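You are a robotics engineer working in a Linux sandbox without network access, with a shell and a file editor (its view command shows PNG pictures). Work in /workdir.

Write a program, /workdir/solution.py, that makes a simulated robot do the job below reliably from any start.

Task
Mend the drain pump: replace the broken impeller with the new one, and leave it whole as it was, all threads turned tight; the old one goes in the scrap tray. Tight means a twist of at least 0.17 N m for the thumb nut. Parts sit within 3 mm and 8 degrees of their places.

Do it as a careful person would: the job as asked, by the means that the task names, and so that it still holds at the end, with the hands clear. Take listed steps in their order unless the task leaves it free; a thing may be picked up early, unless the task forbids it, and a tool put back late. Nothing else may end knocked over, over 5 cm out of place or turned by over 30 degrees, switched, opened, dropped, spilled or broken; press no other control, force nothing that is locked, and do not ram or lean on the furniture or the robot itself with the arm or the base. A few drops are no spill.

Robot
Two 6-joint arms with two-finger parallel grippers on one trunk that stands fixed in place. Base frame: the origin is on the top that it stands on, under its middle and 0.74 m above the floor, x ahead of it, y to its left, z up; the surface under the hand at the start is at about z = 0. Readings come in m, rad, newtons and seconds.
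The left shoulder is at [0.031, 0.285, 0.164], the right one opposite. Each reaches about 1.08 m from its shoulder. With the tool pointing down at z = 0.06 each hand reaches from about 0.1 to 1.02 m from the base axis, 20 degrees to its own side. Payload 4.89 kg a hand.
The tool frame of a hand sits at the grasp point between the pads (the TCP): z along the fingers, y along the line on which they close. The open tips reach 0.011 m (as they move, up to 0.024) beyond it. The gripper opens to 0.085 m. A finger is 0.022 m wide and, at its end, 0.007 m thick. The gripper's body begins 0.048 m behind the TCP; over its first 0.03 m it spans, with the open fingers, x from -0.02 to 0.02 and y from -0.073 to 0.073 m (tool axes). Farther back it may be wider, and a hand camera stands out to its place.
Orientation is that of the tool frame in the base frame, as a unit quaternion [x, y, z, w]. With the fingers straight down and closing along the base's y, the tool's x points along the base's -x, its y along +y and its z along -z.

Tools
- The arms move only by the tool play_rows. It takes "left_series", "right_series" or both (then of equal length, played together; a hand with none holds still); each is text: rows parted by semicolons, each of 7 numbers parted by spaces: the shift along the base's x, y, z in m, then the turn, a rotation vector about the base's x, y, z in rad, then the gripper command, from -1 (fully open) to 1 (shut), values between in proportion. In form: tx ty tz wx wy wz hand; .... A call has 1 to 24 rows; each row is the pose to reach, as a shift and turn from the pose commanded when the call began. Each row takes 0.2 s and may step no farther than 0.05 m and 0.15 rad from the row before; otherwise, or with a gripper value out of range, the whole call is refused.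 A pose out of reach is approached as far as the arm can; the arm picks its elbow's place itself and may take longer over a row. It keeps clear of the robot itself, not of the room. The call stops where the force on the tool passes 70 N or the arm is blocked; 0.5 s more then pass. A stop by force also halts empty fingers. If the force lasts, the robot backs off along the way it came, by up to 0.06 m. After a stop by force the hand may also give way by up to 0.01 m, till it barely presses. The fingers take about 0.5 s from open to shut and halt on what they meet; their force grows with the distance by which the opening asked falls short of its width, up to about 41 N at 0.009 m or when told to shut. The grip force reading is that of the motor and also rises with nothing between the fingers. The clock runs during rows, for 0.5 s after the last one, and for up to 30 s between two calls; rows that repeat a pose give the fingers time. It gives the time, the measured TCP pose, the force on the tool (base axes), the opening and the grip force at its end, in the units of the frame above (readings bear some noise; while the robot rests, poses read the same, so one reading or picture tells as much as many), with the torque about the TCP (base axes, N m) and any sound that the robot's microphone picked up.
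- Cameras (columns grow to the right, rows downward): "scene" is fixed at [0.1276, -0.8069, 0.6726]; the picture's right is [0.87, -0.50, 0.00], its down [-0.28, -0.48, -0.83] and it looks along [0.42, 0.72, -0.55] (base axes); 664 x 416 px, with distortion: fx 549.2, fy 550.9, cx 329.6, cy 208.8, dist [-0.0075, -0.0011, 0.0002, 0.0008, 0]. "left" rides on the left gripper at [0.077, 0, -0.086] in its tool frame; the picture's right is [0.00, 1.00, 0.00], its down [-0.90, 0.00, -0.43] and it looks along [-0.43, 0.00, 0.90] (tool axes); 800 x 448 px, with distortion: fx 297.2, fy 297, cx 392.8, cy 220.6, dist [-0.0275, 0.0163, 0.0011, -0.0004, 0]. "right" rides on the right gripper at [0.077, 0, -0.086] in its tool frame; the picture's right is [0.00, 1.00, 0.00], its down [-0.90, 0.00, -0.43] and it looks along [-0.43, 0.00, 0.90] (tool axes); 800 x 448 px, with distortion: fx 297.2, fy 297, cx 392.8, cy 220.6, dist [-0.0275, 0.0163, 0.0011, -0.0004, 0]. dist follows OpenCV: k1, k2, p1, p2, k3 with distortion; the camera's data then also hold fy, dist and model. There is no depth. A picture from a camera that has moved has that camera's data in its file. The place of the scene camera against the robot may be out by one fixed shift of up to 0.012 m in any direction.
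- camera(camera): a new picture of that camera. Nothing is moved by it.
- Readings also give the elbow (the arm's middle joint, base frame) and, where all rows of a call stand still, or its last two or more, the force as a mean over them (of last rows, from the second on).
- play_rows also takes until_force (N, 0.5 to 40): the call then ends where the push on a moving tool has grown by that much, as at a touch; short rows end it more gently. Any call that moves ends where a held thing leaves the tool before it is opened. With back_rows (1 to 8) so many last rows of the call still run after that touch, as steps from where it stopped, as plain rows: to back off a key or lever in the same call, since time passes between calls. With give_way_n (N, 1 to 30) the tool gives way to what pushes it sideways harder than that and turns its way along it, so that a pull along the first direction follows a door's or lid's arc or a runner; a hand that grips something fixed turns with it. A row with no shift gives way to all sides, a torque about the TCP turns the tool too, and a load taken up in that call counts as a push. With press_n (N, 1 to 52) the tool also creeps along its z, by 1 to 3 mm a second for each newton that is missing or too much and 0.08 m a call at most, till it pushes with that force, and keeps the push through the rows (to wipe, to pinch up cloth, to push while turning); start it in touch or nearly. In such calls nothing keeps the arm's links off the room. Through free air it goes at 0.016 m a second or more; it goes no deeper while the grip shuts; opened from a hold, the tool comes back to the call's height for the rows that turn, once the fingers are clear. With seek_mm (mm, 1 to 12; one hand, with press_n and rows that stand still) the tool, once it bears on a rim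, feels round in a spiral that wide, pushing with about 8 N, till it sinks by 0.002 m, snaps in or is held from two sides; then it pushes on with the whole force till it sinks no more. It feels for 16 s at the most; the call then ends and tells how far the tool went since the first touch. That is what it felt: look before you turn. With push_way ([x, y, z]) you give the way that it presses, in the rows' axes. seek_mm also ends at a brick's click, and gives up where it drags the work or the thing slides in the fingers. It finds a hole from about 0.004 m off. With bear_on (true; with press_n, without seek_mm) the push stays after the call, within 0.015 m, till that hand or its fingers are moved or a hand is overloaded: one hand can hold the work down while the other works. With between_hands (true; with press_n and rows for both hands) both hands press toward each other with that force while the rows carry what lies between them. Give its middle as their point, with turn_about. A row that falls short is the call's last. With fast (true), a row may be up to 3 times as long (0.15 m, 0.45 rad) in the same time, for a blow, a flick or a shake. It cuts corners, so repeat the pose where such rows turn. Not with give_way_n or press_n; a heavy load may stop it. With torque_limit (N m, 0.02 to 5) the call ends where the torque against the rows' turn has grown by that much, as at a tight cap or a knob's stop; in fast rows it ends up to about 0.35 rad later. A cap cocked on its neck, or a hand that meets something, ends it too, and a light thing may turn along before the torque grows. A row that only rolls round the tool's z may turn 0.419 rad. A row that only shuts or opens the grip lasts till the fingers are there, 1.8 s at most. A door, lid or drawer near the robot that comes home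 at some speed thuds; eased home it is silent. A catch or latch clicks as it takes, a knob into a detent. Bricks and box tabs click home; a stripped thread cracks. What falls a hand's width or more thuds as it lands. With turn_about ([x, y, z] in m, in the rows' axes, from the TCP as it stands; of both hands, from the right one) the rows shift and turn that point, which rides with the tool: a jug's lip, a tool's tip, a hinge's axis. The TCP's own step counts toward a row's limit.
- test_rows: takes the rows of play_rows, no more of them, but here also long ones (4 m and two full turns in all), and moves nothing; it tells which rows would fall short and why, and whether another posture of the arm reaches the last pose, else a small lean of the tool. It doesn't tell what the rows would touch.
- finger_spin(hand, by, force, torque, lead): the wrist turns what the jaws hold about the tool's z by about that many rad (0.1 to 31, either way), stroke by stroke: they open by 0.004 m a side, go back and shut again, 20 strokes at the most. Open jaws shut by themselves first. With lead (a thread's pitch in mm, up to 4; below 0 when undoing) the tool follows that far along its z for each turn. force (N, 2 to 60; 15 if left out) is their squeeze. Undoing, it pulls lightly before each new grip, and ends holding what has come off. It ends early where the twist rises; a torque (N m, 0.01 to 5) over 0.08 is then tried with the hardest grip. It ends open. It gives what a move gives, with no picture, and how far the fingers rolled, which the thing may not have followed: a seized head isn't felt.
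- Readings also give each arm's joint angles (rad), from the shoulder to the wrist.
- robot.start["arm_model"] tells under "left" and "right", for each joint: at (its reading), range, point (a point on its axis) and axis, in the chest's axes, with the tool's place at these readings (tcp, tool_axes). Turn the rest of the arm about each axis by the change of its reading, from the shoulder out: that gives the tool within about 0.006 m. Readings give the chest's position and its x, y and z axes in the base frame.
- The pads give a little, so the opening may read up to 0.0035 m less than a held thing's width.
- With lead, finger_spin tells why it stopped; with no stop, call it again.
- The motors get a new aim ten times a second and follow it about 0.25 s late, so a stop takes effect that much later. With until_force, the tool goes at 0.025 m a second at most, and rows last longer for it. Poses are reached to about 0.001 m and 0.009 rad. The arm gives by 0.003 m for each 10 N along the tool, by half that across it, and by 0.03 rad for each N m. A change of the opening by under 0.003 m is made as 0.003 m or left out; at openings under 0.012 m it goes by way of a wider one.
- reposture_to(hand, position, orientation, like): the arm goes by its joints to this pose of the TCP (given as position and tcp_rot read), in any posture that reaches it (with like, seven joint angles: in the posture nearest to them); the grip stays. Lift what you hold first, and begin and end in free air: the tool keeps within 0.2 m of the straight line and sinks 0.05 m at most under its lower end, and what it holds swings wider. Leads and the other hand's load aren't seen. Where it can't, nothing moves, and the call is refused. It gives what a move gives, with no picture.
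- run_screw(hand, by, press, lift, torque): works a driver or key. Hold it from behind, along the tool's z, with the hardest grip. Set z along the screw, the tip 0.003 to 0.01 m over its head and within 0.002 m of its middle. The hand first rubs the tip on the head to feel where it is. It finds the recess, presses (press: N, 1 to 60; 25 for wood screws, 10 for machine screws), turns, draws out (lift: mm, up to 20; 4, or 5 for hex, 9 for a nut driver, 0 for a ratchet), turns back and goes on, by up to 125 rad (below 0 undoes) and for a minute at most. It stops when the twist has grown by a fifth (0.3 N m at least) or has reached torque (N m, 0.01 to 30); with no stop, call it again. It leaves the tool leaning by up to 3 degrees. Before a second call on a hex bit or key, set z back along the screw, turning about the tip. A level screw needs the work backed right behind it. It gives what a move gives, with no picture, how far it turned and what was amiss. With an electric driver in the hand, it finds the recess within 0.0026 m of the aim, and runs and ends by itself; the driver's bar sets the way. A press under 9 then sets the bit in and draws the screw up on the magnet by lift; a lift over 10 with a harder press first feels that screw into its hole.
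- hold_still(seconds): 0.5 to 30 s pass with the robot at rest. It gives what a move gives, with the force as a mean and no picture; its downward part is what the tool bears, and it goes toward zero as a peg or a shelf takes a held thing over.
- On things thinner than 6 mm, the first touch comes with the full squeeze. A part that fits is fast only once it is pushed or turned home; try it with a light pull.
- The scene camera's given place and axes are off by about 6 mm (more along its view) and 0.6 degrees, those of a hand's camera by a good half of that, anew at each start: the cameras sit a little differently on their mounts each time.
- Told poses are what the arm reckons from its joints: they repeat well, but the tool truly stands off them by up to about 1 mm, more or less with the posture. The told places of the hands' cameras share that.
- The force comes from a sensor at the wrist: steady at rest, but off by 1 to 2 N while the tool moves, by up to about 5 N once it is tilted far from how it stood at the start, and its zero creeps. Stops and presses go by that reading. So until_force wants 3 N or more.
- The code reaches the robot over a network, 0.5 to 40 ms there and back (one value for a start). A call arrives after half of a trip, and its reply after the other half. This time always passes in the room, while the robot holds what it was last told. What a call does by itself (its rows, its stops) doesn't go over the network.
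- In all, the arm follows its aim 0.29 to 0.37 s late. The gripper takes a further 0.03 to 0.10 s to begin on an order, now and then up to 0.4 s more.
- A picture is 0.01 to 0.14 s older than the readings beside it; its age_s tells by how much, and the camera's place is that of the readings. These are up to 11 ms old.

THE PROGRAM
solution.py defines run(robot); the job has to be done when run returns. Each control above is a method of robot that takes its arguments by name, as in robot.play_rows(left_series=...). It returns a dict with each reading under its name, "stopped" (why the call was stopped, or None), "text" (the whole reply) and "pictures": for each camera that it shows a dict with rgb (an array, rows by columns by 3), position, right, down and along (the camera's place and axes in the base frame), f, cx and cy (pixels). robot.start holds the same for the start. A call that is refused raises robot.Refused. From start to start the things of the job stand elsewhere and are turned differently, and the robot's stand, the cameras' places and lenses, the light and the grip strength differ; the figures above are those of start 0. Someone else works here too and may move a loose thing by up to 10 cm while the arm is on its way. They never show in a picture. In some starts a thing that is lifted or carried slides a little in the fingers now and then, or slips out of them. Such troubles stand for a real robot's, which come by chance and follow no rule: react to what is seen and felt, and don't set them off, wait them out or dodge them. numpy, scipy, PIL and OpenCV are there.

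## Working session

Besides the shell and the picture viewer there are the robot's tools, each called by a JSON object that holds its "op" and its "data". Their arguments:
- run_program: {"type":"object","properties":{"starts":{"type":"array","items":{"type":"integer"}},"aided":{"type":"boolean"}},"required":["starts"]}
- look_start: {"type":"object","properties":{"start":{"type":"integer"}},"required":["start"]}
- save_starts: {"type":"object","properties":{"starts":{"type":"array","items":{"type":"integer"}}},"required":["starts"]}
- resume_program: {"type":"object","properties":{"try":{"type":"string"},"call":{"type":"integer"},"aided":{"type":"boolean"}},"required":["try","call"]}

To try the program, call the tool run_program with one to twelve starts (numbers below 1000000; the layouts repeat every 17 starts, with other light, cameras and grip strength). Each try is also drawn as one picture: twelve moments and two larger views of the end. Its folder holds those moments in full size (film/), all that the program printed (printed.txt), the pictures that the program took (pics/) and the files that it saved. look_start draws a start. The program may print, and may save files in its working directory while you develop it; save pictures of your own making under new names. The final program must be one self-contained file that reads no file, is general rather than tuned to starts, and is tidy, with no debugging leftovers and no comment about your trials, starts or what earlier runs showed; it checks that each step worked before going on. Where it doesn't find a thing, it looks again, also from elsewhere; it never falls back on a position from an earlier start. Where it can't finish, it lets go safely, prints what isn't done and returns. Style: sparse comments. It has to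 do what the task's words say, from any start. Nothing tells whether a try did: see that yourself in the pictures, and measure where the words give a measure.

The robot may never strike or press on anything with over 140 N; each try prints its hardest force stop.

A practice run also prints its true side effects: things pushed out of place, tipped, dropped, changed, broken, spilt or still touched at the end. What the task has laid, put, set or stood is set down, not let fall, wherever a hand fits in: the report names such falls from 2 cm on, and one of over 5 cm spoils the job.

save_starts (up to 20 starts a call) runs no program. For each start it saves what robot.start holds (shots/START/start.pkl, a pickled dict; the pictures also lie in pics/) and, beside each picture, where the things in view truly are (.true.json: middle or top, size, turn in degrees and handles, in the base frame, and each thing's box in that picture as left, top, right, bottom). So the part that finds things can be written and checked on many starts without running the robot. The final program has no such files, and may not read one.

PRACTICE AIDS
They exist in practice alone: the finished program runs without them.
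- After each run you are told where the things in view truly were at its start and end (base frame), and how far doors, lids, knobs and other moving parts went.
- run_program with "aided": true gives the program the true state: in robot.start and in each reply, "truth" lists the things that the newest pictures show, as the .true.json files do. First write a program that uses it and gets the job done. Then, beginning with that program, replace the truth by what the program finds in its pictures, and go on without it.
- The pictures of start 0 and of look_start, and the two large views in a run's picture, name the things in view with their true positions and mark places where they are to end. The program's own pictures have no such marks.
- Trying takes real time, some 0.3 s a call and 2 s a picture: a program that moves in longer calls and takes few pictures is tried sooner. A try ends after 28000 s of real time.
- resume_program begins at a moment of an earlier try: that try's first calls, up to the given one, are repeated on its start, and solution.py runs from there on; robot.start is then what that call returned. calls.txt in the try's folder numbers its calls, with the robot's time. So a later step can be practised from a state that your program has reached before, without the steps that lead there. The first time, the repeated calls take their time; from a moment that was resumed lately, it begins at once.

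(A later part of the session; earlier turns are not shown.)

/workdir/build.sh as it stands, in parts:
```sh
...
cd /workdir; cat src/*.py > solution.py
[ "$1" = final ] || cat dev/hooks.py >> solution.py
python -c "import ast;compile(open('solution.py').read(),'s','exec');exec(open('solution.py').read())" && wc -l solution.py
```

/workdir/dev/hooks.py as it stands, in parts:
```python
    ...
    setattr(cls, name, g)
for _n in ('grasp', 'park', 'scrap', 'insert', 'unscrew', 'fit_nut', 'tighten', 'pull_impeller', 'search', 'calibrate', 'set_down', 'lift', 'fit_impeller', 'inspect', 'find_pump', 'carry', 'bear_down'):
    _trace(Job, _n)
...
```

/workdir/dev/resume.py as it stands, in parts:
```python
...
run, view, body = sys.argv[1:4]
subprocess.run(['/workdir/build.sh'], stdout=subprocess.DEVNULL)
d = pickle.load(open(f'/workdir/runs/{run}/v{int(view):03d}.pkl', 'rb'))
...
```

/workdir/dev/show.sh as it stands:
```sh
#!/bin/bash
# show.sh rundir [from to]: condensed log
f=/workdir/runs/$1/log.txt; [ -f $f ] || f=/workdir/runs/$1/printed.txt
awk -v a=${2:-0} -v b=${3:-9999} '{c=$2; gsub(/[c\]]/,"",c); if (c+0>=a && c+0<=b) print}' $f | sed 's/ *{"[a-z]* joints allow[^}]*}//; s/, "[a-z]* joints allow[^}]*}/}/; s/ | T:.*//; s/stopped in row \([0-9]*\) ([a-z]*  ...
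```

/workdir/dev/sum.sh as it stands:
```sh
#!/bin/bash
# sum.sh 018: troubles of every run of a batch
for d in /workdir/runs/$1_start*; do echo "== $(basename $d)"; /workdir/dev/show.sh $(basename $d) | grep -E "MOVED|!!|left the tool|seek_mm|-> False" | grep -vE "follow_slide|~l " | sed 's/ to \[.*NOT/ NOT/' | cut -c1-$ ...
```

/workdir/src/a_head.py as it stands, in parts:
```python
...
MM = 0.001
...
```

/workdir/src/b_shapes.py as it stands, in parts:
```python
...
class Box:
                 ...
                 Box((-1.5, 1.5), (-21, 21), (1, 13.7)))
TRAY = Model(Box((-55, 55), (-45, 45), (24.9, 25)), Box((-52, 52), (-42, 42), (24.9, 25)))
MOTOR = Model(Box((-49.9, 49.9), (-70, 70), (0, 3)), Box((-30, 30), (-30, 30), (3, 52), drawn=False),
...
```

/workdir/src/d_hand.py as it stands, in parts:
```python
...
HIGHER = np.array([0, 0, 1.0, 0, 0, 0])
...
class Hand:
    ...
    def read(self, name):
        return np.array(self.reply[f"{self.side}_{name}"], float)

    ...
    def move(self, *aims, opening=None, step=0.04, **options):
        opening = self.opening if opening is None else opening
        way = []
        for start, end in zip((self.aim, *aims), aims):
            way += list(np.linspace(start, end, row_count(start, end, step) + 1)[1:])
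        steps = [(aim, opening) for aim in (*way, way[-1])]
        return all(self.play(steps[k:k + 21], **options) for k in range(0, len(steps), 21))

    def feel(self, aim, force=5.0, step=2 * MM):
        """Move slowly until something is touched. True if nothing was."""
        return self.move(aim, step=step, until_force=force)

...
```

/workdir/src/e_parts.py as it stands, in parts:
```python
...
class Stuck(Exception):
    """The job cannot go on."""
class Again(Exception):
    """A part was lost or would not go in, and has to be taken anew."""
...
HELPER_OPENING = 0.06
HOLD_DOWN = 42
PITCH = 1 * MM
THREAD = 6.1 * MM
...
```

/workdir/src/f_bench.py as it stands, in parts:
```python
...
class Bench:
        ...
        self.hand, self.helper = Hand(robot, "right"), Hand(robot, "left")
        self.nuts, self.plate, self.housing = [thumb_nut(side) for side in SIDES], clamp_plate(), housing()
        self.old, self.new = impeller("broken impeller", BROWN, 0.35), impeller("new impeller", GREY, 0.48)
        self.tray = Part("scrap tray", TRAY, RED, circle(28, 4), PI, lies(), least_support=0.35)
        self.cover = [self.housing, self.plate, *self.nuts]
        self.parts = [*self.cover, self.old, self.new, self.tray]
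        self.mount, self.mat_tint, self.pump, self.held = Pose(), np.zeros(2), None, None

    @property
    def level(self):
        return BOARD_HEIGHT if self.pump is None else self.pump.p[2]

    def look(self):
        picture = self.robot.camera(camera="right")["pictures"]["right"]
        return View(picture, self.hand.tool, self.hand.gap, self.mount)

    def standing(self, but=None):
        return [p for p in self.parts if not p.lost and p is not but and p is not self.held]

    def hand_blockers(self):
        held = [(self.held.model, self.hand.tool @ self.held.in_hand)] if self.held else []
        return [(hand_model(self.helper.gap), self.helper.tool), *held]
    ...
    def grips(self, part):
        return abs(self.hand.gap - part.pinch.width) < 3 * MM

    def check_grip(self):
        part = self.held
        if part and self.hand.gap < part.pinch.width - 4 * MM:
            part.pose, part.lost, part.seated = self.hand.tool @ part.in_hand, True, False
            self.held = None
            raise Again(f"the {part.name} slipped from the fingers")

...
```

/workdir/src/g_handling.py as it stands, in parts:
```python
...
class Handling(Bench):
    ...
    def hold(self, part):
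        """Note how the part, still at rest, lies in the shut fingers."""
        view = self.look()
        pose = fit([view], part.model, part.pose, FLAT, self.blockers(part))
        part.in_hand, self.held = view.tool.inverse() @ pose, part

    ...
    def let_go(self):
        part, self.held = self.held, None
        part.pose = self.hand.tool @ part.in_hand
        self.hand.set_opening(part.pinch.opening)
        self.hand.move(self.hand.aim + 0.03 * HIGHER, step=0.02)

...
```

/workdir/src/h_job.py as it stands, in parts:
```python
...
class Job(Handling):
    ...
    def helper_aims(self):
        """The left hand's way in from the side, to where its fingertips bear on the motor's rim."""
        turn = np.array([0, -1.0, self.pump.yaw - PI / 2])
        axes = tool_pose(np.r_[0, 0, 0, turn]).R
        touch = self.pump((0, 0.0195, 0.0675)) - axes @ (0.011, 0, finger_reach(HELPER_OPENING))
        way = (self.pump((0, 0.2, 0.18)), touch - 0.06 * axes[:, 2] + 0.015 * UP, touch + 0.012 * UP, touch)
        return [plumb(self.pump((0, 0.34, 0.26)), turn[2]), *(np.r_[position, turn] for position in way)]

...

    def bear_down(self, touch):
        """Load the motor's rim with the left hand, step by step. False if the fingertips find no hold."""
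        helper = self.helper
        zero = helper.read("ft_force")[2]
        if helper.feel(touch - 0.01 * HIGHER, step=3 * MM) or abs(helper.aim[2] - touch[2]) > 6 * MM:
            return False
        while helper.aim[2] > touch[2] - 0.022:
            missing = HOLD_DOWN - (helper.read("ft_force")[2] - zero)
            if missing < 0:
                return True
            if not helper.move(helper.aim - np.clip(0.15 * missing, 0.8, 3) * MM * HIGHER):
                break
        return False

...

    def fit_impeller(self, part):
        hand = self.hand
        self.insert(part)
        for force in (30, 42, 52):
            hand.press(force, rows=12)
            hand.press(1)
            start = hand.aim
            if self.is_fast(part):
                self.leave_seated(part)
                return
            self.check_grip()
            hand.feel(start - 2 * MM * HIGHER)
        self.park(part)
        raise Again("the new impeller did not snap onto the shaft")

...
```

```bash
cd /workdir && cat > dev/ed.py <<'EOF'
def sub(path, old, new):
    path = '/workdir/' + path
    s = open(path).read(); assert s.count(old) == 1, (path, old, s.count(old)); open(path, 'w').write(s.replace(old, new))
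def cut(path, start, end, new):
    path = '/workdir/' + path
    s = open(path).read(); a = s.index(start); b = s.index(end, a) if end else len(s); open(path, 'w').write(s[:a] + new + s[b:])
A, B, C, D, E, F, G, H = 'src/a_head.py src/b_shapes.py src/c_vision.py src/d_hand.py src/e_parts.py src/f_bench.py src/g_handling.py src/h_job.py'.split()
K = 'dev/hooks.py'
EOF
python - <<'EOF'
exec(open('/workdir/dev/ed.py').read())
sub(B, "Box((-52, 52), (-42, 42), (24.9, 25)))", "Box((-52, 52), (-42, 42), (24.9, 25)),\n             Box((-55, 55), (-45, 45), (0, 1), drawn=False))")
sub(E, "HOLD_DOWN = 42\n", "")
sub(D, '''    @property
    def tool(self):''', '''    @property
    def upward_force(self):
        return self.read("ft_force")[2]

    @property
    def tool(self):''')
cut(H, '    def bear_down(self', '    def fit_impeller', '''    def pull_against_helper(self, touch):
        """Pull in steps, while the left hand bears on the motor hard enough to keep it from tipping."""
        hand, helper = self.hand, self.helper
        zero, helper_zero, start = hand.upward_force, helper.upward_force, hand.tool.p[2]
        if helper.feel(touch - 0.01 * HIGHER, step=3 * MM) or abs(helper.aim[2] - touch[2]) > 6 * MM:
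            return False
        while hand.tool.p[2] < start + 8 * MM:
            wanted = np.clip(1.4 * (zero - hand.upward_force) + 5, 15, 45)
            while (missing := wanted + helper_zero - helper.upward_force) > 0 and helper.aim[2] > touch[2] - 0.022:
                if not helper.move(helper.aim - np.clip(0.3 * missing, 1, 3) * MM * HIGHER):
                    return False
            if missing > 0.35 * wanted or not hand.move(hand.aim + 2 * MM * HIGHER):
                return False
        return hand.move(np.r_[hand.aim[:2], start + 0.025, hand.aim[3:]], step=4 * MM)

    def pull_impeller(self, part):
        helper = self.helper
        *way, touch = self.helper_aims()
        way_back, start = [helper.aim], self.hand.aim
        self.hold(part)
        for aim, step in zip(way, (0.04, 0.04, 0.03, 0.01)):
            if not helper.move(aim, opening=HELPER_OPENING, step=step):
                break
            way_back.append(aim)
        pulled = len(way_back) > len(way) and self.pull_against_helper(touch)
        if not pulled and self.grips(part):
            self.hand.move(start, step=4 * MM)
        for aim in way_back[::-1]:
            if not any(helper.move(aim) for _ in range(3)):
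                raise Stuck("the left hand cannot withdraw")
        self.check_grip()
        if not pulled:
            self.let_go()
            raise Again("the broken impeller did not come off")
        part.seated = False

''')
sub(K, "'bear_down'", "'pull_against_helper'")
EOF
./build.sh; python -V
```

```text
1523 solution.py
Python 3.13.15
```

{"op": "run_program", "data": {"starts": [8,4], "aided": true}}

```text
start 8: the program ran to its end; ended at 784 s after 451 calls; force stops 0; side effects: none; picture: runs/023_start8/film.png
truly, at the start (base frame, m): pump housing middle [0.376, -0.07, 0.104], turned -90.0 degrees; clamp plate middle [0.394, -0.07, 0.111], turned -90.0 degrees; new impeller middle [0.414, 0.165, 0.022], turned 165.0 degrees; thumb nut middle [0.394, -0.014, 0.117], turned -90.0 degrees; thumb nut middle [0.394, -0.126, 0.117], turned -90.0 degrees; scrap tray top [0.434, -0.29, 0.013], turned -90.0 degrees; scrap tray middle [0.434, -0.29, 0.022], turned -90.0 degrees; pump leaflet middle [0.632, -0.07, 0.133], turned -90.0 degrees; pump motor middle [0.391, -0.07, 0.066], turned -90.0 degrees; pump board middle [0.364, -0.07, 0.009], turned -90.0 degrees
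truly, at the end (base frame, m): pump housing middle [0.376, -0.069, 0.104], turned -90.0 degrees; clamp plate middle [0.394, -0.07, 0.111], turned -90.0 degrees; new impeller middle [0.395, -0.069, 0.086], turned 180.0 degrees; thumb nut middle [0.395, -0.013, 0.117], turned 57.0 degrees; thumb nut middle [0.394, -0.125, 0.117], turned 112.0 degrees; broken impeller middle [0.432, -0.29, 0.026], turned -180.0 degrees; scrap tray top [0.434, -0.29, 0.013], turned -90.0 degrees; pump motor middle [0.392, -0.069, 0.066], turned -90.0 degrees; pump board middle [0.364, -0.07, 0.009], turned -90.0 degrees; pump leaflet middle [0.632, -0.07, 0.133], turned -90.0 degrees; scrap tray middle [0.434, -0.29, 0.022], turned -90.0 degrees
[782s c450] The pump is mended.

start 4: the program ran to its end; ended at 762 s after 439 calls; force stops 0; side effects: none; picture: runs/023_start4/film.png
truly, at the start (base frame, m): pump housing middle [0.376, -0.07, 0.104], turned -90.0 degrees; clamp plate middle [0.394, -0.07, 0.111], turned -90.0 degrees; new impeller middle [0.409, 0.082, 0.022], turned 43.0 degrees; thumb nut middle [0.394, -0.014, 0.117], turned -90.0 degrees; thumb nut middle [0.394, -0.126, 0.117], turned -90.0 degrees; scrap tray top [0.402, -0.206, 0.013], turned -173.0 degrees; pump leaflet middle [0.636, -0.033, 0.133], turned -90.0 degrees; scrap tray middle [0.402, -0.206, 0.022], turned -173.0 degrees; pump motor middle [0.391, -0.07, 0.066], turned -90.0 degrees; pump board middle [0.364, -0.07, 0.009], turned -90.0 degrees
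truly, at the end (base frame, m): pump housing middle [0.377, -0.072, 0.104], turned -90.0 degrees; clamp plate middle [0.394, -0.072, 0.111], turned -90.0 degrees; new impeller middle [0.395, -0.071, 0.086], turned -90.0 degrees; thumb nut middle [0.395, -0.015, 0.117], turned 95.0 degrees; thumb nut middle [0.395, -0.127, 0.117], turned 97.0 degrees; broken impeller middle [0.403, -0.208, 0.026], turned -90.0 degrees; scrap tray top [0.403, -0.207, 0.013], turned -173.0 degrees; pump motor middle [0.392, -0.071, 0.066], turned -90.0 degrees; pump board middle [0.365, -0.071, 0.009], turned -90.0 degrees; scrap tray middle [0.403, -0.207, 0.022], turned -173.0 degrees; pump leaflet middle [0.636, -0.033, 0.133], turned -90.0 degrees
[760s c438] The pump is mended.
```

```bash
cd /workdir; dev/sum.sh 023 200 14; for s in 8 4; do dev/show.sh 023_start$s | sed -n '/> pull_against_helper/,/> scrap/p' | grep "~" | sed -E 's/ to \[[^]]*\] \[[^]]*\] err (\[[^]]*\]) \[[^]]*\]/ \1/; s/Mz.*gap//' | cut -c1-100 | head -28; done; dev/show.sh 023_start8 | grep -E "HELD|= hold|follow_slide" | sed 's/sup \[[^]]*\]//' | cut -c1-120
```

```text
== 023_start4
[368s c189]   ~r n=6 {'press_n': 10, 'seek_mm': 3} NOT r6 it sank and bears again, or is held from two sides; the commanded pose is now t {'the right tool went since the first touch': [-0.0005, -0.000
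[760s c438] !! The pump is mended.
== 023_start8
[782s c450] !! The pump is mended.
[309s c147]   ~l n=9 {'until_force': 5.0} [0.2 0.2 10.6] F[1.9 0.2 3.7]  60.5 NOT r7 force
[310s c148]   ~l n=2  [0.0 0.1 2.9] F[0.8 0.6 11.6]  60.5  
[312s c149]   ~l n=2  [0.0 0.1 4.4] F[1.1 0.2 14.8]  60.5  
[313s c150]   ~l n=2  [0.1 0.1 5.3] F[1.0 0.4 17.6]  60.9  
[314s c151]   ~r n=2  [-0.2 -0.0 -2.1] F[0.2 0.6 -5.8]  14.7  
[315s c152]   ~r n=2  [-0.2 -0.0 -4.1] F[0.8 0.7 -12.5]  14.7  
[316s c153]   ~l n=2  [0.2 0.2 7.6] F[0.9 0.3 26.3]  61.1  
[317s c154]   ~r n=2  [-0.2 -0.0 -6.1] F[1.2 1.1 -19.3]  14.7  
[319s c155]   ~l n=2  [-0.3 -1.5 5.9] F[0.6 -5.0 19.8]  59.2  
[320s c156]   ~l n=2  [-0.2 -2.0 8.5] F[1.1 -6.9 27.2]  59.2  
[321s c157]   ~l n=2  [-0.1 -2.6 9.9] F[1.4 -7.9 31.3]  59.6  
[322s c158]   ~l n=2  [-0.1 -2.6 11.0] F[1.0 -10.0 33.9]  59.6  
[323s c159]   ~l n=2  [0.0 -2.7 11.8] F[0.9 -10.4 36.6]  58.8  
[324s c160]   ~r n=2  [0.6 0.9 1.7] F[-3.0 0.7 -0.5]  14.7  {'heard': 'pop'}
[326s c161]   ~r n=6  [-0.3 -0.3 -0.2] F[0.6 0.6 -0.4]  14.7  
[328s c162]  ~l n=2  [-0.7 0.0 -0.3] F[1.4 0.3 1.5]  60.5  
[329s c163]  ~l n=3  [-0.8 0.4 0.0] F[1.8 0.5 1.6]  60.9  
[331s c164]  ~l n=5  [-0.3 0.1 0.3] F[1.5 0.6 1.6]  60.9  
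[333s c165]  ~l n=9  [-0.4 -0.3 -0.1] F[0.3 -0.2 -0.2]  60.9  
[337s c166]  ~l n=13  [-0.1 0.4 -0.5] F[0.7 -0.4 0.4]  60.9  
[306s c146]   ~l n=9 {'until_force': 5.0} [-0.3 -0.2 10.9] F[-1.3 0.5 0.6]  60.4 NOT r7 force
[307s c147]   ~l n=2  [0.0 0.1 2.8] F[-2.4 0.3 7.1]  60.4  
[308s c148]   ~l n=2  [0.1 0.1 4.8] F[-2.5 -0.1 13.4]  60.8  
[309s c149]   ~l n=2  [0.2 0.1 5.7] F[-2.5 0.2 16.3]  60.8  
[310s c150]   ~r n=2  [-0.1 0.7 -1.3] F[-0.2 0.6 -6.6]  14.8  
[311s c151]   ~r n=2  [-0.1 0.7 -3.3] F[0.3 0.8 -12.8]  14.8  
[312s c152]   ~l n=2  [0.3 0.1 7.6] F[-3.0 0.0 19.3]  61.2  
[314s c153]   ~l n=2  [0.4 0.0 8.5] F[-3.1 -0.3 22.0]  61.2  
[315s c154]   ~l n=2  [1.1 0.1 9.0] F[-0.6 0.8 23.5]  58.0  
[316s c155]   ~r n=2  [0.3 1.0 1.1] F[-0.5 0.3 -0.6]  14.8  {'heard': 'pop'}
[317s c156]   ~r n=2  [-0.2 0.8 0.8] F[-1.1 0.1 -0.8]  14.8  
[319s c157]   ~r n=6  [-0.3 0.9 1.2] F[-0.6 0.6 -0.9]  14.8  
[320s c158]  ~l n=2  [0.2 -0.1 -0.2] F[-1.7 0.7 -1.2]  60.4 NOT r2 the held thing left the tool; the
[321s c159]  ~l n=2  [0.2 -0.2 0.1] F[-1.8 0.8 -1.3]  60.4  
[323s c160]  ~l n=3  [-0.2 0.3 -0.2] F[-2.0 -0.7 -0.6]  60.4  
[324s c161]  ~l n=5  [-0.2 0.6 0.1] F[-1.9 -0.5 -1.3]  60.4  
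[327s c162]  ~l n=9  [-0.4 0.0 0.5] F[-0.5 0.3 0.5]  60.4  
[330s c163]  ~l n=13  [-0.2 0.0 0.3] F[-0.5 0.1 0.2]  60.4  
[117s c47]  = hold right thumb nut ->   in hand [-1.1 -0.1 27.8] [-0.1 0.1 -0.0]
[123s c51]  HELD thumb nut [0.3 0.0 19.2] tilt 0 yaw 173.0
[123s c51]  = follow_slide right thumb nut ->   in hand [-1.1 -0.3 28.2] [-0.1 0.1 -0.0]
[212s c84]  = hold left thumb nut ->   in hand [-0.5 -0.4 27.3] [0.2 -0.5 -0.0]
[218s c88]  HELD thumb nut [0.1 -0.5 18.7] tilt 0 yaw 173.0
[218s c88]  = follow_slide left thumb nut ->   in hand [-0.5 -0.4 27.3] [0.2 -0.5 -0.0]
[238s c103] = hold clamp plate ->   in hand [0.2 -0.4 23.6] [-0.0 0.1 89.4]
[247s c107]  HELD clamp plate [1.4 0.0 15.5] tilt 0 yaw -90.0
[247s c107]  = follow_slide clamp plate ->   in hand [0.2 -0.7 23.7] [-0.0 0.1 89.4]
[267s c121] = hold housing ->   in hand [-0.1 -0.0 65.3] [-0.1 -0.2 0.0]
[274s c125]  HELD pump housing [18.6 0.3 32.2] tilt 0 yaw -90.0
[274s c125]  = follow_slide housing ->   in hand [-0.1 -0.0 65.3] [-0.1 -0.2 0.0]
[297s c142]  = hold broken impeller ->   in hand [0.1 -0.4 40.8] [0.0 0.0 0.4]
[342s c169]  HELD broken impeller [-0.4 0.2 26.8] tilt 1 yaw -180.0
[342s c169]  = follow_slide broken impeller ->   in hand [0.1 -0.4 40.8] [-0.0 -0.0 0.4]
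[363s c185] = hold new impeller ->   in hand [0.4 -0.4 41.1] [0.1 -0.3 -90.0]
[370s c189]   HELD new impeller [0.9 0.2 27.3] tilt 0 yaw 180.0
[370s c189]   = follow_slide new impeller ->   in hand [0.4 -0.1 41.4] [0.1 -0.3 -90.0]
[396s c207] = hold housing ->   in hand [0.5 -0.3 65.2] [-0.0 -0.3 -0.0]
[402s c211]  HELD pump housing [19.4 -0.2 30.6] tilt 0 yaw -90.0
[402s c211]  = follow_slide housing ->   in hand [0.5 -0.3 65.2] [-0.0 -0.3 -0.0]
[422s c226] = hold clamp plate ->   in hand [-0.7 -0.6 24.3] [0.1 -0.1 89.8]
[428s c230]  HELD clamp plate [-0.6 -0.4 16.5] tilt 0 yaw -90.0
[428s c230]  = follow_slide clamp plate ->   in hand [-0.7 -0.6 24.3] [0.1 -0.1 89.8]
[448s c244] = hold right thumb nut ->   in hand [-0.4 0.5 28.4] [0.1 -0.5 -0.2]
[454s c248]   HELD thumb nut [0.9 -0.4 18.4] tilt 1 yaw 175.0
[454s c248]   = follow_slide right thumb nut ->   in hand [-0.4 -0.1 26.8] [0.1 -0.5 -0.2]
[545s c290] = hold left thumb nut ->   in hand [0.2 -0.3 27.2] [-0.2 0.5 -0.3]
[550s c294]   HELD thumb nut [1.3 -0.6 18.1] tilt 0 yaw -178.0
[550s c294]   = follow_slide left thumb nut ->   in hand [0.2 -0.5 27.3] [-0.2 0.5 -0.3]
```

View /workdir/runs/023_start8/film.png

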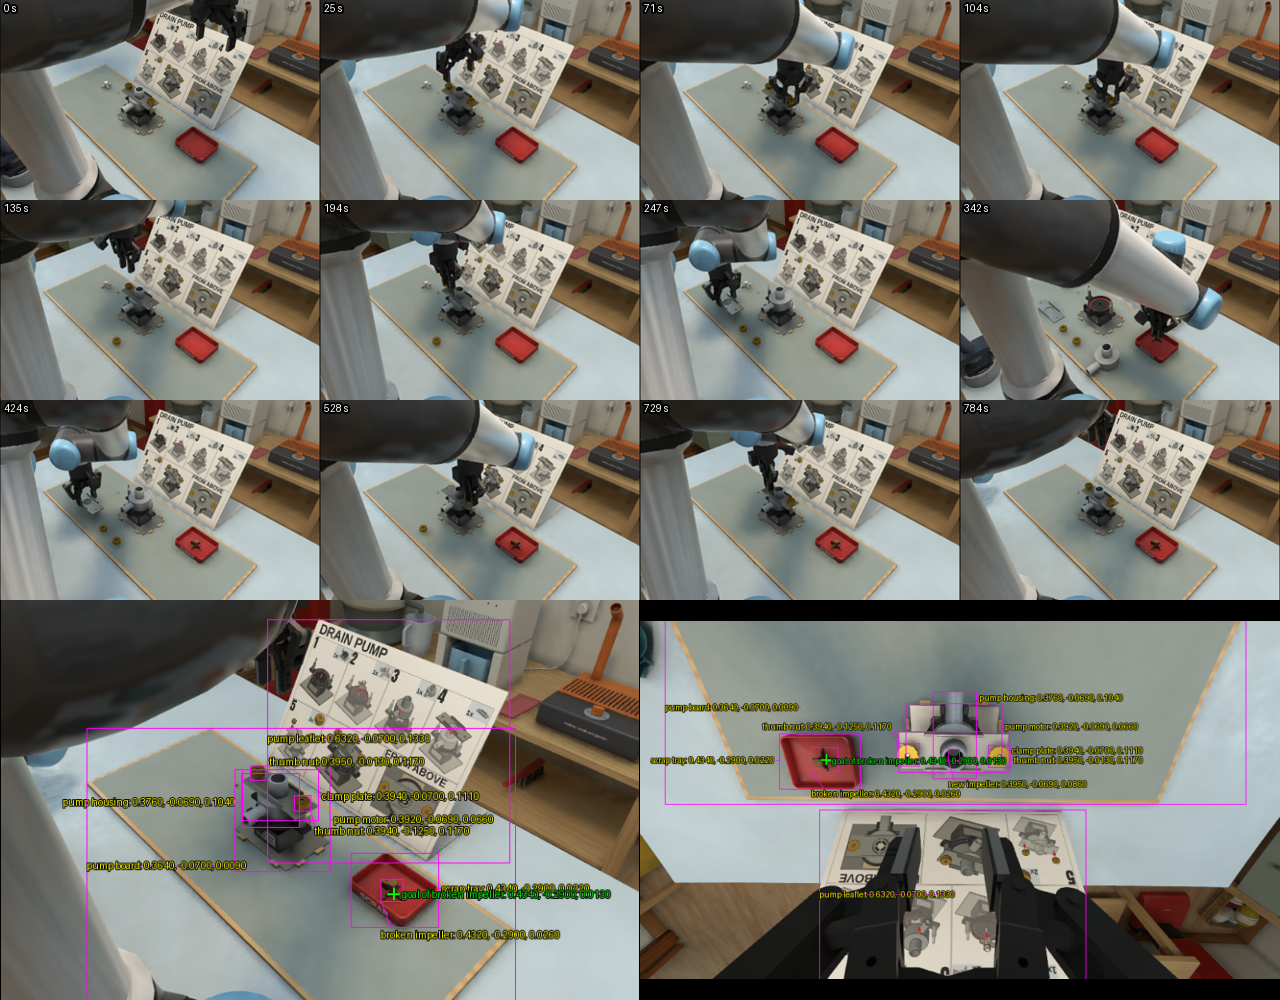

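```bash
cd /workdir && cat build.sh && wc -l src/*.py && cat src/a_head.py src/b_shapes.py src/c_vision.py
```

```text
#!/bin/bash
cd /workdir; cat src/*.py > solution.py
[ "$1" = final ] || cat dev/hooks.py >> solution.py
python -c "import ast;compile(open('solution.py').read(),'s','exec');exec(open('solution.py').read())" && wc -l solution.py
   69 src/a_head.py
  173 src/b_shapes.py
  175 src/c_vision.py
  106 src/d_hand.py
  127 src/e_parts.py
  263 src/f_bench.py
  276 src/g_handling.py
  270 src/h_job.py
 1459 total
"""Replace the impeller of the drain pump.

The right hand does the work and finds everything with its own camera, by fitting
solid models of the parts to the edges in its pictures. The left hand holds the motor
down while the old impeller is pulled.
"""
from functools import lru_cache
from itertools import product

import cv2
import numpy as np
from scipy import ndimage
from scipy.optimize import least_squares
from scipy.spatial import cKDTree
from scipy.spatial.transform import Rotation

PI = np.pi
MM = 0.001
UP = np.array([0.0, 0.0, 1.0])


def turn_z(angle):
    return Rotation.from_rotvec([0, 0, angle]).as_matrix()


def turn_y(angle):
    return Rotation.from_rotvec([0, angle, 0]).as_matrix()


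def wrap(angle, period=2 * PI):
    return (angle + period / 2) % period - period / 2


def unit(v):
    return v / np.maximum(np.linalg.norm(v, axis=-1, keepdims=True), 1e-12)


class Pose:
    def __init__(self, p=(0, 0, 0), R=None):
        self.p = np.array(p, float)
        self.R = np.eye(3) if R is None else np.array(R, float)

    def __call__(self, points):
        return np.asarray(points, float) @ self.R.T + self.p

    def __matmul__(self, other):
        return Pose(self(other.p), self.R @ other.R)

    def inverse(self):
        return Pose(-self.p @ self.R, self.R.T)

    def raised(self, dz):
        return Pose(self.p + dz * UP, self.R)

    def nudged(self, change, axes=np.eye(3)):
        """Shifted along and turned about the axes by the six numbers."""
        return Pose(self.p + axes @ change[:3], Rotation.from_rotvec(axes @ change[3:]).as_matrix() @ self.R)

    @property
    def yaw(self):
        return np.arctan2(-self.R[0, 1], self.R[1, 1])

    @property
    def tilt(self):
        return np.arccos(np.clip(self.R[2, 2], -1, 1))


def upright(x, y, z, yaw=0.0):
    return Pose((x, y, z), turn_z(yaw))


# ---------------------------------------------------------------- solid models (sizes in mm)

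def line_samples(a, b, step):
    length = np.linalg.norm(b - a)
    n = max(1, int(length / step))
    share = (np.arange(n)[:, None] + 0.5) / n
    return a + share * (b - a), np.tile((b - a) / length, (n, 1))


def slab(start, way, low, high):
    way = np.where(np.abs(way) < 1e-12, 1e-12, way)
    a, b = (low - start) / way, (high - start) / way
    return np.minimum(a, b), np.maximum(a, b)


class Box:
    def __init__(self, x, y, z, drawn=True):
        self.low, self.high = np.sort(np.array([x, y, z], float).T, axis=0) * MM
        self.drawn = drawn

    def edges(self, eye, step):
        for axis in range(3):
            j, k = (axis + 1) % 3, (axis + 2) % 3
            for u in (self.low[j], self.high[j]):
                for v in (self.low[k], self.high[k]):
                    a, b = self.low.copy(), self.high.copy()
                    a[j], a[k] = b[j], b[k] = u, v
                    yield line_samples(a, b, step)

    def span(self, start, way):
        enter, leave = slab(start, way, self.low, self.high)
        return enter.max(axis=1), leave.min(axis=1)


class Ring:
    """A circle on a face, such as the mouth of a hole."""

    def __init__(self, radius, level, at=(0, 0), axis=2):
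        self.radius, self.levels, self.drawn = radius * MM, [level * MM], True
        self.frame = np.roll(np.eye(3), -(axis + 1), axis=0)
        self.at = np.array(at) * MM

    def edges(self, eye, step):
        n = max(14, int(2 * PI * self.radius / step))
        angle = 2 * PI * np.arange(n) / n
        c, s = np.cos(angle), np.sin(angle)
        for level in self.levels:
            points = np.c_[self.at + self.radius * np.c_[c, s], np.full(n, level)]
            yield points @ self.frame, np.c_[-s, c, np.zeros(n)] @ self.frame

    def span(self, start, way):
        return np.ones(len(start)), np.zeros(len(start))


class Cylinder(Ring):
    def __init__(self, radius, levels, at=(0, 0), axis=2, drawn=True):
        super().__init__(radius, 0, at, axis)
        self.levels, self.drawn = [level * MM for level in levels], drawn

    def edges(self, eye, step):
        yield from super().edges(eye, step)
        offset = (self.frame @ eye)[:2] - self.at
        distance = np.linalg.norm(offset)
        if distance > 1.5 * self.radius:
            for side in (-1, 1):
                angle = np.arctan2(offset[1], offset[0]) + side * np.arccos(self.radius / distance)
                spot = self.at + self.radius * np.array([np.cos(angle), np.sin(angle)])
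                yield line_samples(*(np.r_[spot, level] @ self.frame for level in self.levels), step)

    def span(self, start, way):
        start, way = start @ self.frame.T, way @ self.frame.T
        offset = start[:, :2] - self.at
        a = np.maximum((way[:, :2] ** 2).sum(axis=1), 1e-12)
        b = (offset * way[:, :2]).sum(axis=1)
        root = np.sqrt(np.maximum(b * b - a * ((offset ** 2).sum(axis=1) - self.radius ** 2), 0))
        enter, leave = slab(start[:, 2], way[:, 2], *self.levels)
        return np.maximum(enter, (-b - root) / a), np.minimum(leave, (-b + root) / a)


class Model:
    def __init__(self, *solids):
        self.solids = solids
        eye = np.array([1.0, 0.0, 0.0])
        self.cloud = np.concatenate([points for solid in solids for points, _ in solid.edges(eye, 6 * MM)])

    def hides(self, points, eye):
        way = unit(eye - points)
        reach = np.linalg.norm(eye - points, axis=1)
        hidden = np.zeros(len(points), bool)
        for solid in self.solids:
            enter, leave = solid.span(points, way)
            hidden |= np.minimum(leave, reach) - np.maximum(enter, 0) > 0.5 * MM
        return hidden

    def all_edges(self, eye, step):
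        for solid in self.solids:
            if solid.drawn:
                yield from solid.edges(eye, step)

    def edges(self, eye, step):
        points, tangents = (np.concatenate(column) for column in zip(*self.all_edges(eye, step)))
        seen = ~self.hides(points, eye)
        return points[seen], tangents[seen]


class Group(Model):
    """Several models, each at its pose, as one."""

    def __init__(self, *members):
        self.members = members
        self.cloud = np.concatenate([pose(model.cloud) for model, pose in members])

    def hides(self, points, eye):
        return np.any([model.hides(pose.inverse()(points), pose.inverse()(eye)) for model, pose in self.members], axis=0)

    def all_edges(self, eye, step):
        for model, pose in self.members:
            for points, tangents in model.all_edges(pose.inverse()(eye), step):
                yield pose(points), tangents @ pose.R.T


SIDES = (-1, 1)
STUD_Y = 56
NUT = Model(Cylinder(7, (0, 6)), Cylinder(12.4, (6, 16)), Ring(3.3, 16), Ring(3.3, 0))
PLATE = Model(Box((-23.9, 23.9), (-68, 68), (0, 4)), Ring(17.5, 4), Ring(17.5, 0),
              *(Box((21.6 * s, 23.9 * s), (-36, 36), (4, 12.8)) for s in SIDES),
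              *(Ring(3.5, z, (0, STUD_Y * s)) for s in SIDES for z in (0, 4)))
HOUSING = Model(Cylinder(36, (0, 34)), Cylinder(16, (34, 65)), Ring(11.8, 66.3),
                Cylinder(11.2, (-72, -34), (0, 18.2), axis=0))
IMPELLER = Model(Cylinder(7.5, (0, 25.7)), Box((-21, 21), (-1.5, 1.5), (1, 13.7)),
                 Box((-1.5, 1.5), (-21, 21), (1, 13.7)))
TRAY = Model(Box((-55, 55), (-45, 45), (24.9, 25)), Box((-52, 52), (-42, 42), (24.9, 25)),
             Box((-55, 55), (-45, 45), (0, 1), drawn=False))
MOTOR = Model(Box((-49.9, 49.9), (-70, 70), (0, 3)), Box((-30, 30), (-30, 30), (3, 52), drawn=False),
              Box((30, 48), (-25, 25), (8, 46), drawn=False), Box((-56, -42), (-18, 18), (54, 78), drawn=False),
              Cylinder(41.7, (52, 62), drawn=False), Ring(41.8, 67.5), Ring(30.8, 62), Ring(36, 62),
              Box((-10, 10), (-68, 68), (54.3, 60.3)),
              *(Cylinder(5.7, (60, 92.5), (0, STUD_Y * s), drawn=False) for s in SIDES),
              *(Cylinder(2.5, (92.5, 113.5), (0, STUD_Y * s)) for s in SIDES),
              *(Box(s * np.array(x), t * np.array(y), (0, 8), drawn=False) for s, t in product(SIDES, SIDES)
                for x, y in (((12.5, 30), (71, 78)), ((50, 57.5), (36, 54)))))


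def finger_reach(gap):
    """How far the fingertips stand beyond the tool point at this opening."""
    return np.sqrt(0.0575 ** 2 - (gap / 2 - 0.0055) ** 2) - 0.033


def gripper_boxes(gap):
    inner, tip = gap / 2 / MM - 0.4, finger_reach(gap) / MM + 1
    boxes = [Box((-26, 26), (-45, 45), (-76, -46)), Box((-40, 40), (-45, 45), (-140, -76))]
    for s in SIDES:
        boxes += [Box((-12, 12), (inner * s, (inner + 9) * s), (-60, tip)),
                  Box((-15, 15), ((inner + 2) * s, (inner + 17) * s), (-60, tip - 16)),
                  Box((-20, 20), (min(inner, 14) * s, 76 * s), (-80, tip - 46))]
    return boxes


@lru_cache(maxsize=64)
def hand_model(gap):
    return Model(*gripper_boxes(gap), Box((40, 100), (-25, 25), (-120, -66)))


def distances_from_hand(tool, gap, points):
    """How far each point stays from the hand and its camera as they come in along the tool's z."""
    local, distances = tool.inverse()(points), []
    for box in hand_model(gap).solids:
        outside = np.maximum(np.maximum(box.low - local, local - box.high), 0)
        outside[:, 2] = np.maximum(local[:, 2] - box.high[2], 0)
        distances.append(np.linalg.norm(outside, axis=1))
    return np.min(distances, axis=0)


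# ---------------------------------------------------------------- pictures

class View:
    """One picture of the hand camera, with the tool's pose and opening when it was taken."""

    def __init__(self, picture, tool, gap, mount):
        self.told = Pose(picture["position"], np.array([picture[k] for k in ("right", "down", "along")]).T)
        self.camera = self.told @ mount
        self.focal = np.array([picture["f"], picture.get("fy", picture["f"])])
        self.centre = np.array([picture["cx"], picture["cy"]])
        self.dist = np.array(picture.get("dist", np.zeros(5)), float)
        self.rgb = cv2.GaussianBlur(picture["rgb"].astype(np.float32), (0, 0), 0.7)
        self.tone = np.log(self.rgb + 25)
        self.tool, self.gripper = tool, (Model(*gripper_boxes(gap)), tool)

    def project(self, points, camera=None):
        camera = camera or self.camera
        q = (points - camera.p) @ camera.R
        depth = np.maximum(q[..., 2], 1e-3)
        x, y = np.clip(q[..., 0] / depth, -3, 3), np.clip(q[..., 1] / depth, -3, 3)
        k1, k2, p1, p2, k3 = self.dist
        r2 = x * x + y * y
        radial = 1 + r2 * (k1 + r2 * (k2 + r2 * k3))
        return self.centre + self.focal * np.stack([x * radial + 2 * p1 * x * y + p2 * (r2 + 2 * x * x),
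                                                    y * radial + p1 * (r2 + 2 * y * y) + 2 * p2 * x * y], -1)

    def shows(self, points, blockers=()):
        pixels = self.project(points)
        seen = ((pixels > 3) & (pixels < np.array(self.rgb.shape[1::-1]) - 4)).all(axis=1)
        for model, pose in (self.gripper, *blockers):
            back = pose.inverse()
            seen &= ~model.hides(back(points), back(self.camera.p))
        return seen

    def sample(self, image, pixels):
        grid = np.asarray(pixels, np.float32)
        grid = grid if grid.ndim == 3 else grid[None]
        values = cv2.remap(image, grid[..., 0], grid[..., 1], cv2.INTER_LINEAR, borderMode=cv2.BORDER_REPLICATE)
        return values if np.ndim(pixels) == 3 else values[0]

    def outline(self, model, pose, blockers=(), spacing=3.0):
        """The model's edges that this picture should show: own points, pixels and normals."""
        step = spacing * np.linalg.norm(pose.p - self.camera.p) / self.focal[0]
        points, tangents = model.edges(pose.inverse()(self.camera.p), step)
        pixels = self.project(pose(points))
        along = self.project(pose(points + step * tangents)) - pixels
        keep = self.shows(pose(points), blockers) & (np.linalg.norm(along, axis=1) > 0.25 * spacing)
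        return points[keep], pixels[keep], unit(along[keep])[:, ::-1] * [1, -1]

    def edge_offsets(self, pixels, normals, reach):
        """Distance along each normal to the likeliest edge, and that edge's strength (0 to 1)."""
        steps = np.arange(-reach - 1, reach + 1.01, 0.5)
        line = pixels[:, None] + steps[None, :, None] * normals[:, None]
        beside = normals[:, None, ::-1] * [1, -1]
        profile = sum(self.sample(self.rgb, line + k * beside) for k in (-1, 0, 1)) / 3
        slope = np.sqrt(((profile[:, 2:] - profile[:, :-2]) ** 2).mean(axis=2))
        before, here, after = slope[:, :-2], slope[:, 1:-1], slope[:, 2:]
        steps = steps[2:-2]
        faint = 0.03 * (profile[:, 2:-2].mean(axis=2) + 25)
        strength = np.where((here >= before) & (here > after), here ** 2 / (here ** 2 + faint ** 2), 0)
        best = np.argmax(strength * np.exp(-0.7 * (steps / reach) ** 2), axis=1)
        pick = np.arange(len(best)), best
        bend = np.minimum(before[pick] - 2 * here[pick] + after[pick], -1e-9)
        return steps[best] + np.clip(0.25 * (before[pick] - after[pick]) / bend, -0.25, 0.25), strength[pick]

    def evidence(self, model, pose, blockers=()):
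        """For each visible edge point of the model, how well the picture bears it out (0 to 1)."""
        _, pixels, normals = self.outline(model, pose, blockers)
        if not len(pixels):
            return np.zeros(0)
        offsets, strength = self.edge_offsets(pixels, normals, 2.0)
        return strength * np.exp(-(offsets / 1.2) ** 2)

    def edge_field(self, grid, cell, blockers):
        """Edge directions (as doubled angles) of the picture, laid onto a level grid."""
        pixel = np.linalg.norm(grid - self.camera.p, axis=-1).min() / self.focal[0]
        flat = self.sample(cv2.GaussianBlur(self.tone, (0, 0), max(0.3, 0.5 * cell / pixel)), self.project(grid))
        along_x, along_y = np.gradient(flat, axis=(0, 1))
        field = ((along_x + 1j * along_y) ** 2).mean(axis=2)
        seen = self.shows(grid[::2, ::2].reshape(-1, 3), blockers).reshape(grid[::2, ::2].shape[:2])
        seen = seen.repeat(2, axis=0).repeat(2, axis=1)[:grid.shape[0], :grid.shape[1]]
        return ndimage.gaussian_filter(seen * field / (np.abs(field) + 0.03 ** 2), 0.6).astype(np.complex64)

    def tint(self, points):
        """Red against blue and red against green at these points."""
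        red, green, blue = np.log(np.median(self.sample(self.rgb, self.project(points)), axis=0) + 5)
        return np.array([red - blue, red - green])


def support(views, model, pose, blockers=()):
    """The share of the model's visible edges that the pictures bear out."""
    evidence = np.concatenate([view.evidence(model, pose, blockers) for view in views])
    return evidence.sum() / max(len(evidence), 25 * len(views))


def matches(views, model, period, lies, low, high, blockers=(), count=4, cell=1.5 * MM):
    """The likeliest poses of the model with its lowest point between two corners, best first.

    Each lie (a rotation) is tried at all yaws and gives up to count poses.
    """
    cells, directions = np.array([cell, cell, 2 * cell]), 12
    size = ((np.array(high) - low) / cells).astype(int) + 1
    shapes = []
    for lie in lies:
        points, tangents = (column @ lie.T for column in model.edges(10 * UP @ lie, 2 * cell))
        level = np.flatnonzero(np.abs(tangents[:, 2]) < 0.7)
        level = level[::max(1, len(level) // 100)]
        origin = -(model.cloud @ lie[2]).min() * UP
        shapes.append((lie, origin, points[level] + origin, np.arctan2(tangents[level, 1], tangents[level, 0])))
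    every = np.concatenate([shape[2] for shape in shapes])
    margin = int(np.hypot(every[:, 0], every[:, 1]).max() / cell) + 2
    axes = [low[k] + cell * np.arange(-margin, size[k] + margin) for k in (0, 1)]
    levels = {h + k for h in np.round(every[:, 2] / cells[2]).astype(int) for k in range(size[2])}
    volume = np.zeros((directions, max(levels) + 1, len(axes[0]), len(axes[1])), np.float32)
    phases = -np.exp(-2j * PI * np.arange(directions) / directions)[:, None, None]
    for h in levels:
        grid = np.stack(np.meshgrid(*axes, [low[2] + h * cells[2]], indexing="ij"), -1)[:, :, 0]
        volume[:, h] = (phases * sum(view.edge_field(grid, cell, blockers) for view in views)).real

    found = []
    for lie, origin, points, angles in shapes:
        best, best_yaw = np.full(size[[2, 0, 1]], -np.inf), np.zeros(size[[2, 0, 1]])
        for yaw in np.arange(0, period if abs(lie[2, 2]) > 0.999 else 2 * PI, 2 / margin):
            spots = np.round(points @ turn_z(yaw).T / cells).astype(int) + (margin, margin, 0)
            score = np.zeros(best.shape, np.float32)
            for (i, j, h), d in zip(spots, np.round((angles + yaw) / PI * directions).astype(int) % directions):
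                score += volume[d, h:h + size[2], i:i + size[0], j:j + size[1]]
            best_yaw[score > best], best = yaw, np.maximum(best, score)
        peaks = np.argwhere(best == ndimage.maximum_filter(best, 7))
        for h, i, j in peaks[np.argsort(-best[tuple(peaks.T)])[:count]]:
            pose = Pose(low + cells * (i, j, h) + origin, turn_z(best_yaw[h, i, j]) @ lie)
            found.append((best[h, i, j] / len(points), pose))
    return [pose for _, pose in sorted(found, key=lambda pair: -pair[0])]


def adjust(views, arrange, numbers, blockers=(), reaches=(6, 4, 3, 2, 2)):
    """Find the numbers that lay the bodies' edges onto the pictures' edges.

    arrange(numbers) gives each view's camera and the bodies; a number of 1 is a likely error.
    """
    count = len(numbers)
    for reach in reaches:
        cameras, bodies = arrange(numbers)
        nudged = [arrange(numbers + 0.01 * e) for e in np.eye(count)]
        rows, wanted, weights = [], [], []
        for i, view in enumerate(views):
            view.camera = cameras[i]
            for k, body in enumerate(bodies):
                points, pixels, normals = view.outline(*body, [*bodies[:k], *bodies[k + 1:], *blockers])
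                if len(points) < 8:
                    continue
                offsets, strength = view.edge_offsets(pixels, normals, reach)
                shifts = [view.project(b[k][1](points), c[i]) - pixels for c, b in nudged]
                rows.append((np.array(shifts) * normals).sum(axis=2).T / 0.01)
                wanted.append(offsets)
                weights.append(strength)
        if not rows:
            break
        rows, wanted, weights = np.concatenate(rows), np.concatenate(wanted), np.concatenate(weights)
        step = np.zeros(count)
        for _ in range(5):
            w = weights / (1 + ((wanted - rows @ step) / (0.3 * reach)) ** 2) ** 2
            step = np.linalg.solve(rows.T @ (w[:, None] * rows) + np.eye(count), rows.T @ (w * wanted) - numbers)
        numbers = numbers + step
    return numbers


def fit(views, model, pose, freedom, blockers=(), reaches=(6, 4, 3, 2, 2), axes=np.eye(3)):
    """freedom: the likely error for shifts along and turns about the axes (0 holds one fixed)."""
    cameras = [view.camera for view in views]
    numbers = adjust(views, lambda n: (cameras, [(model, pose.nudged(n * freedom, axes))]), np.zeros(6), blockers,
                     reaches)
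    return pose.nudged(numbers * freedom, axes)
```

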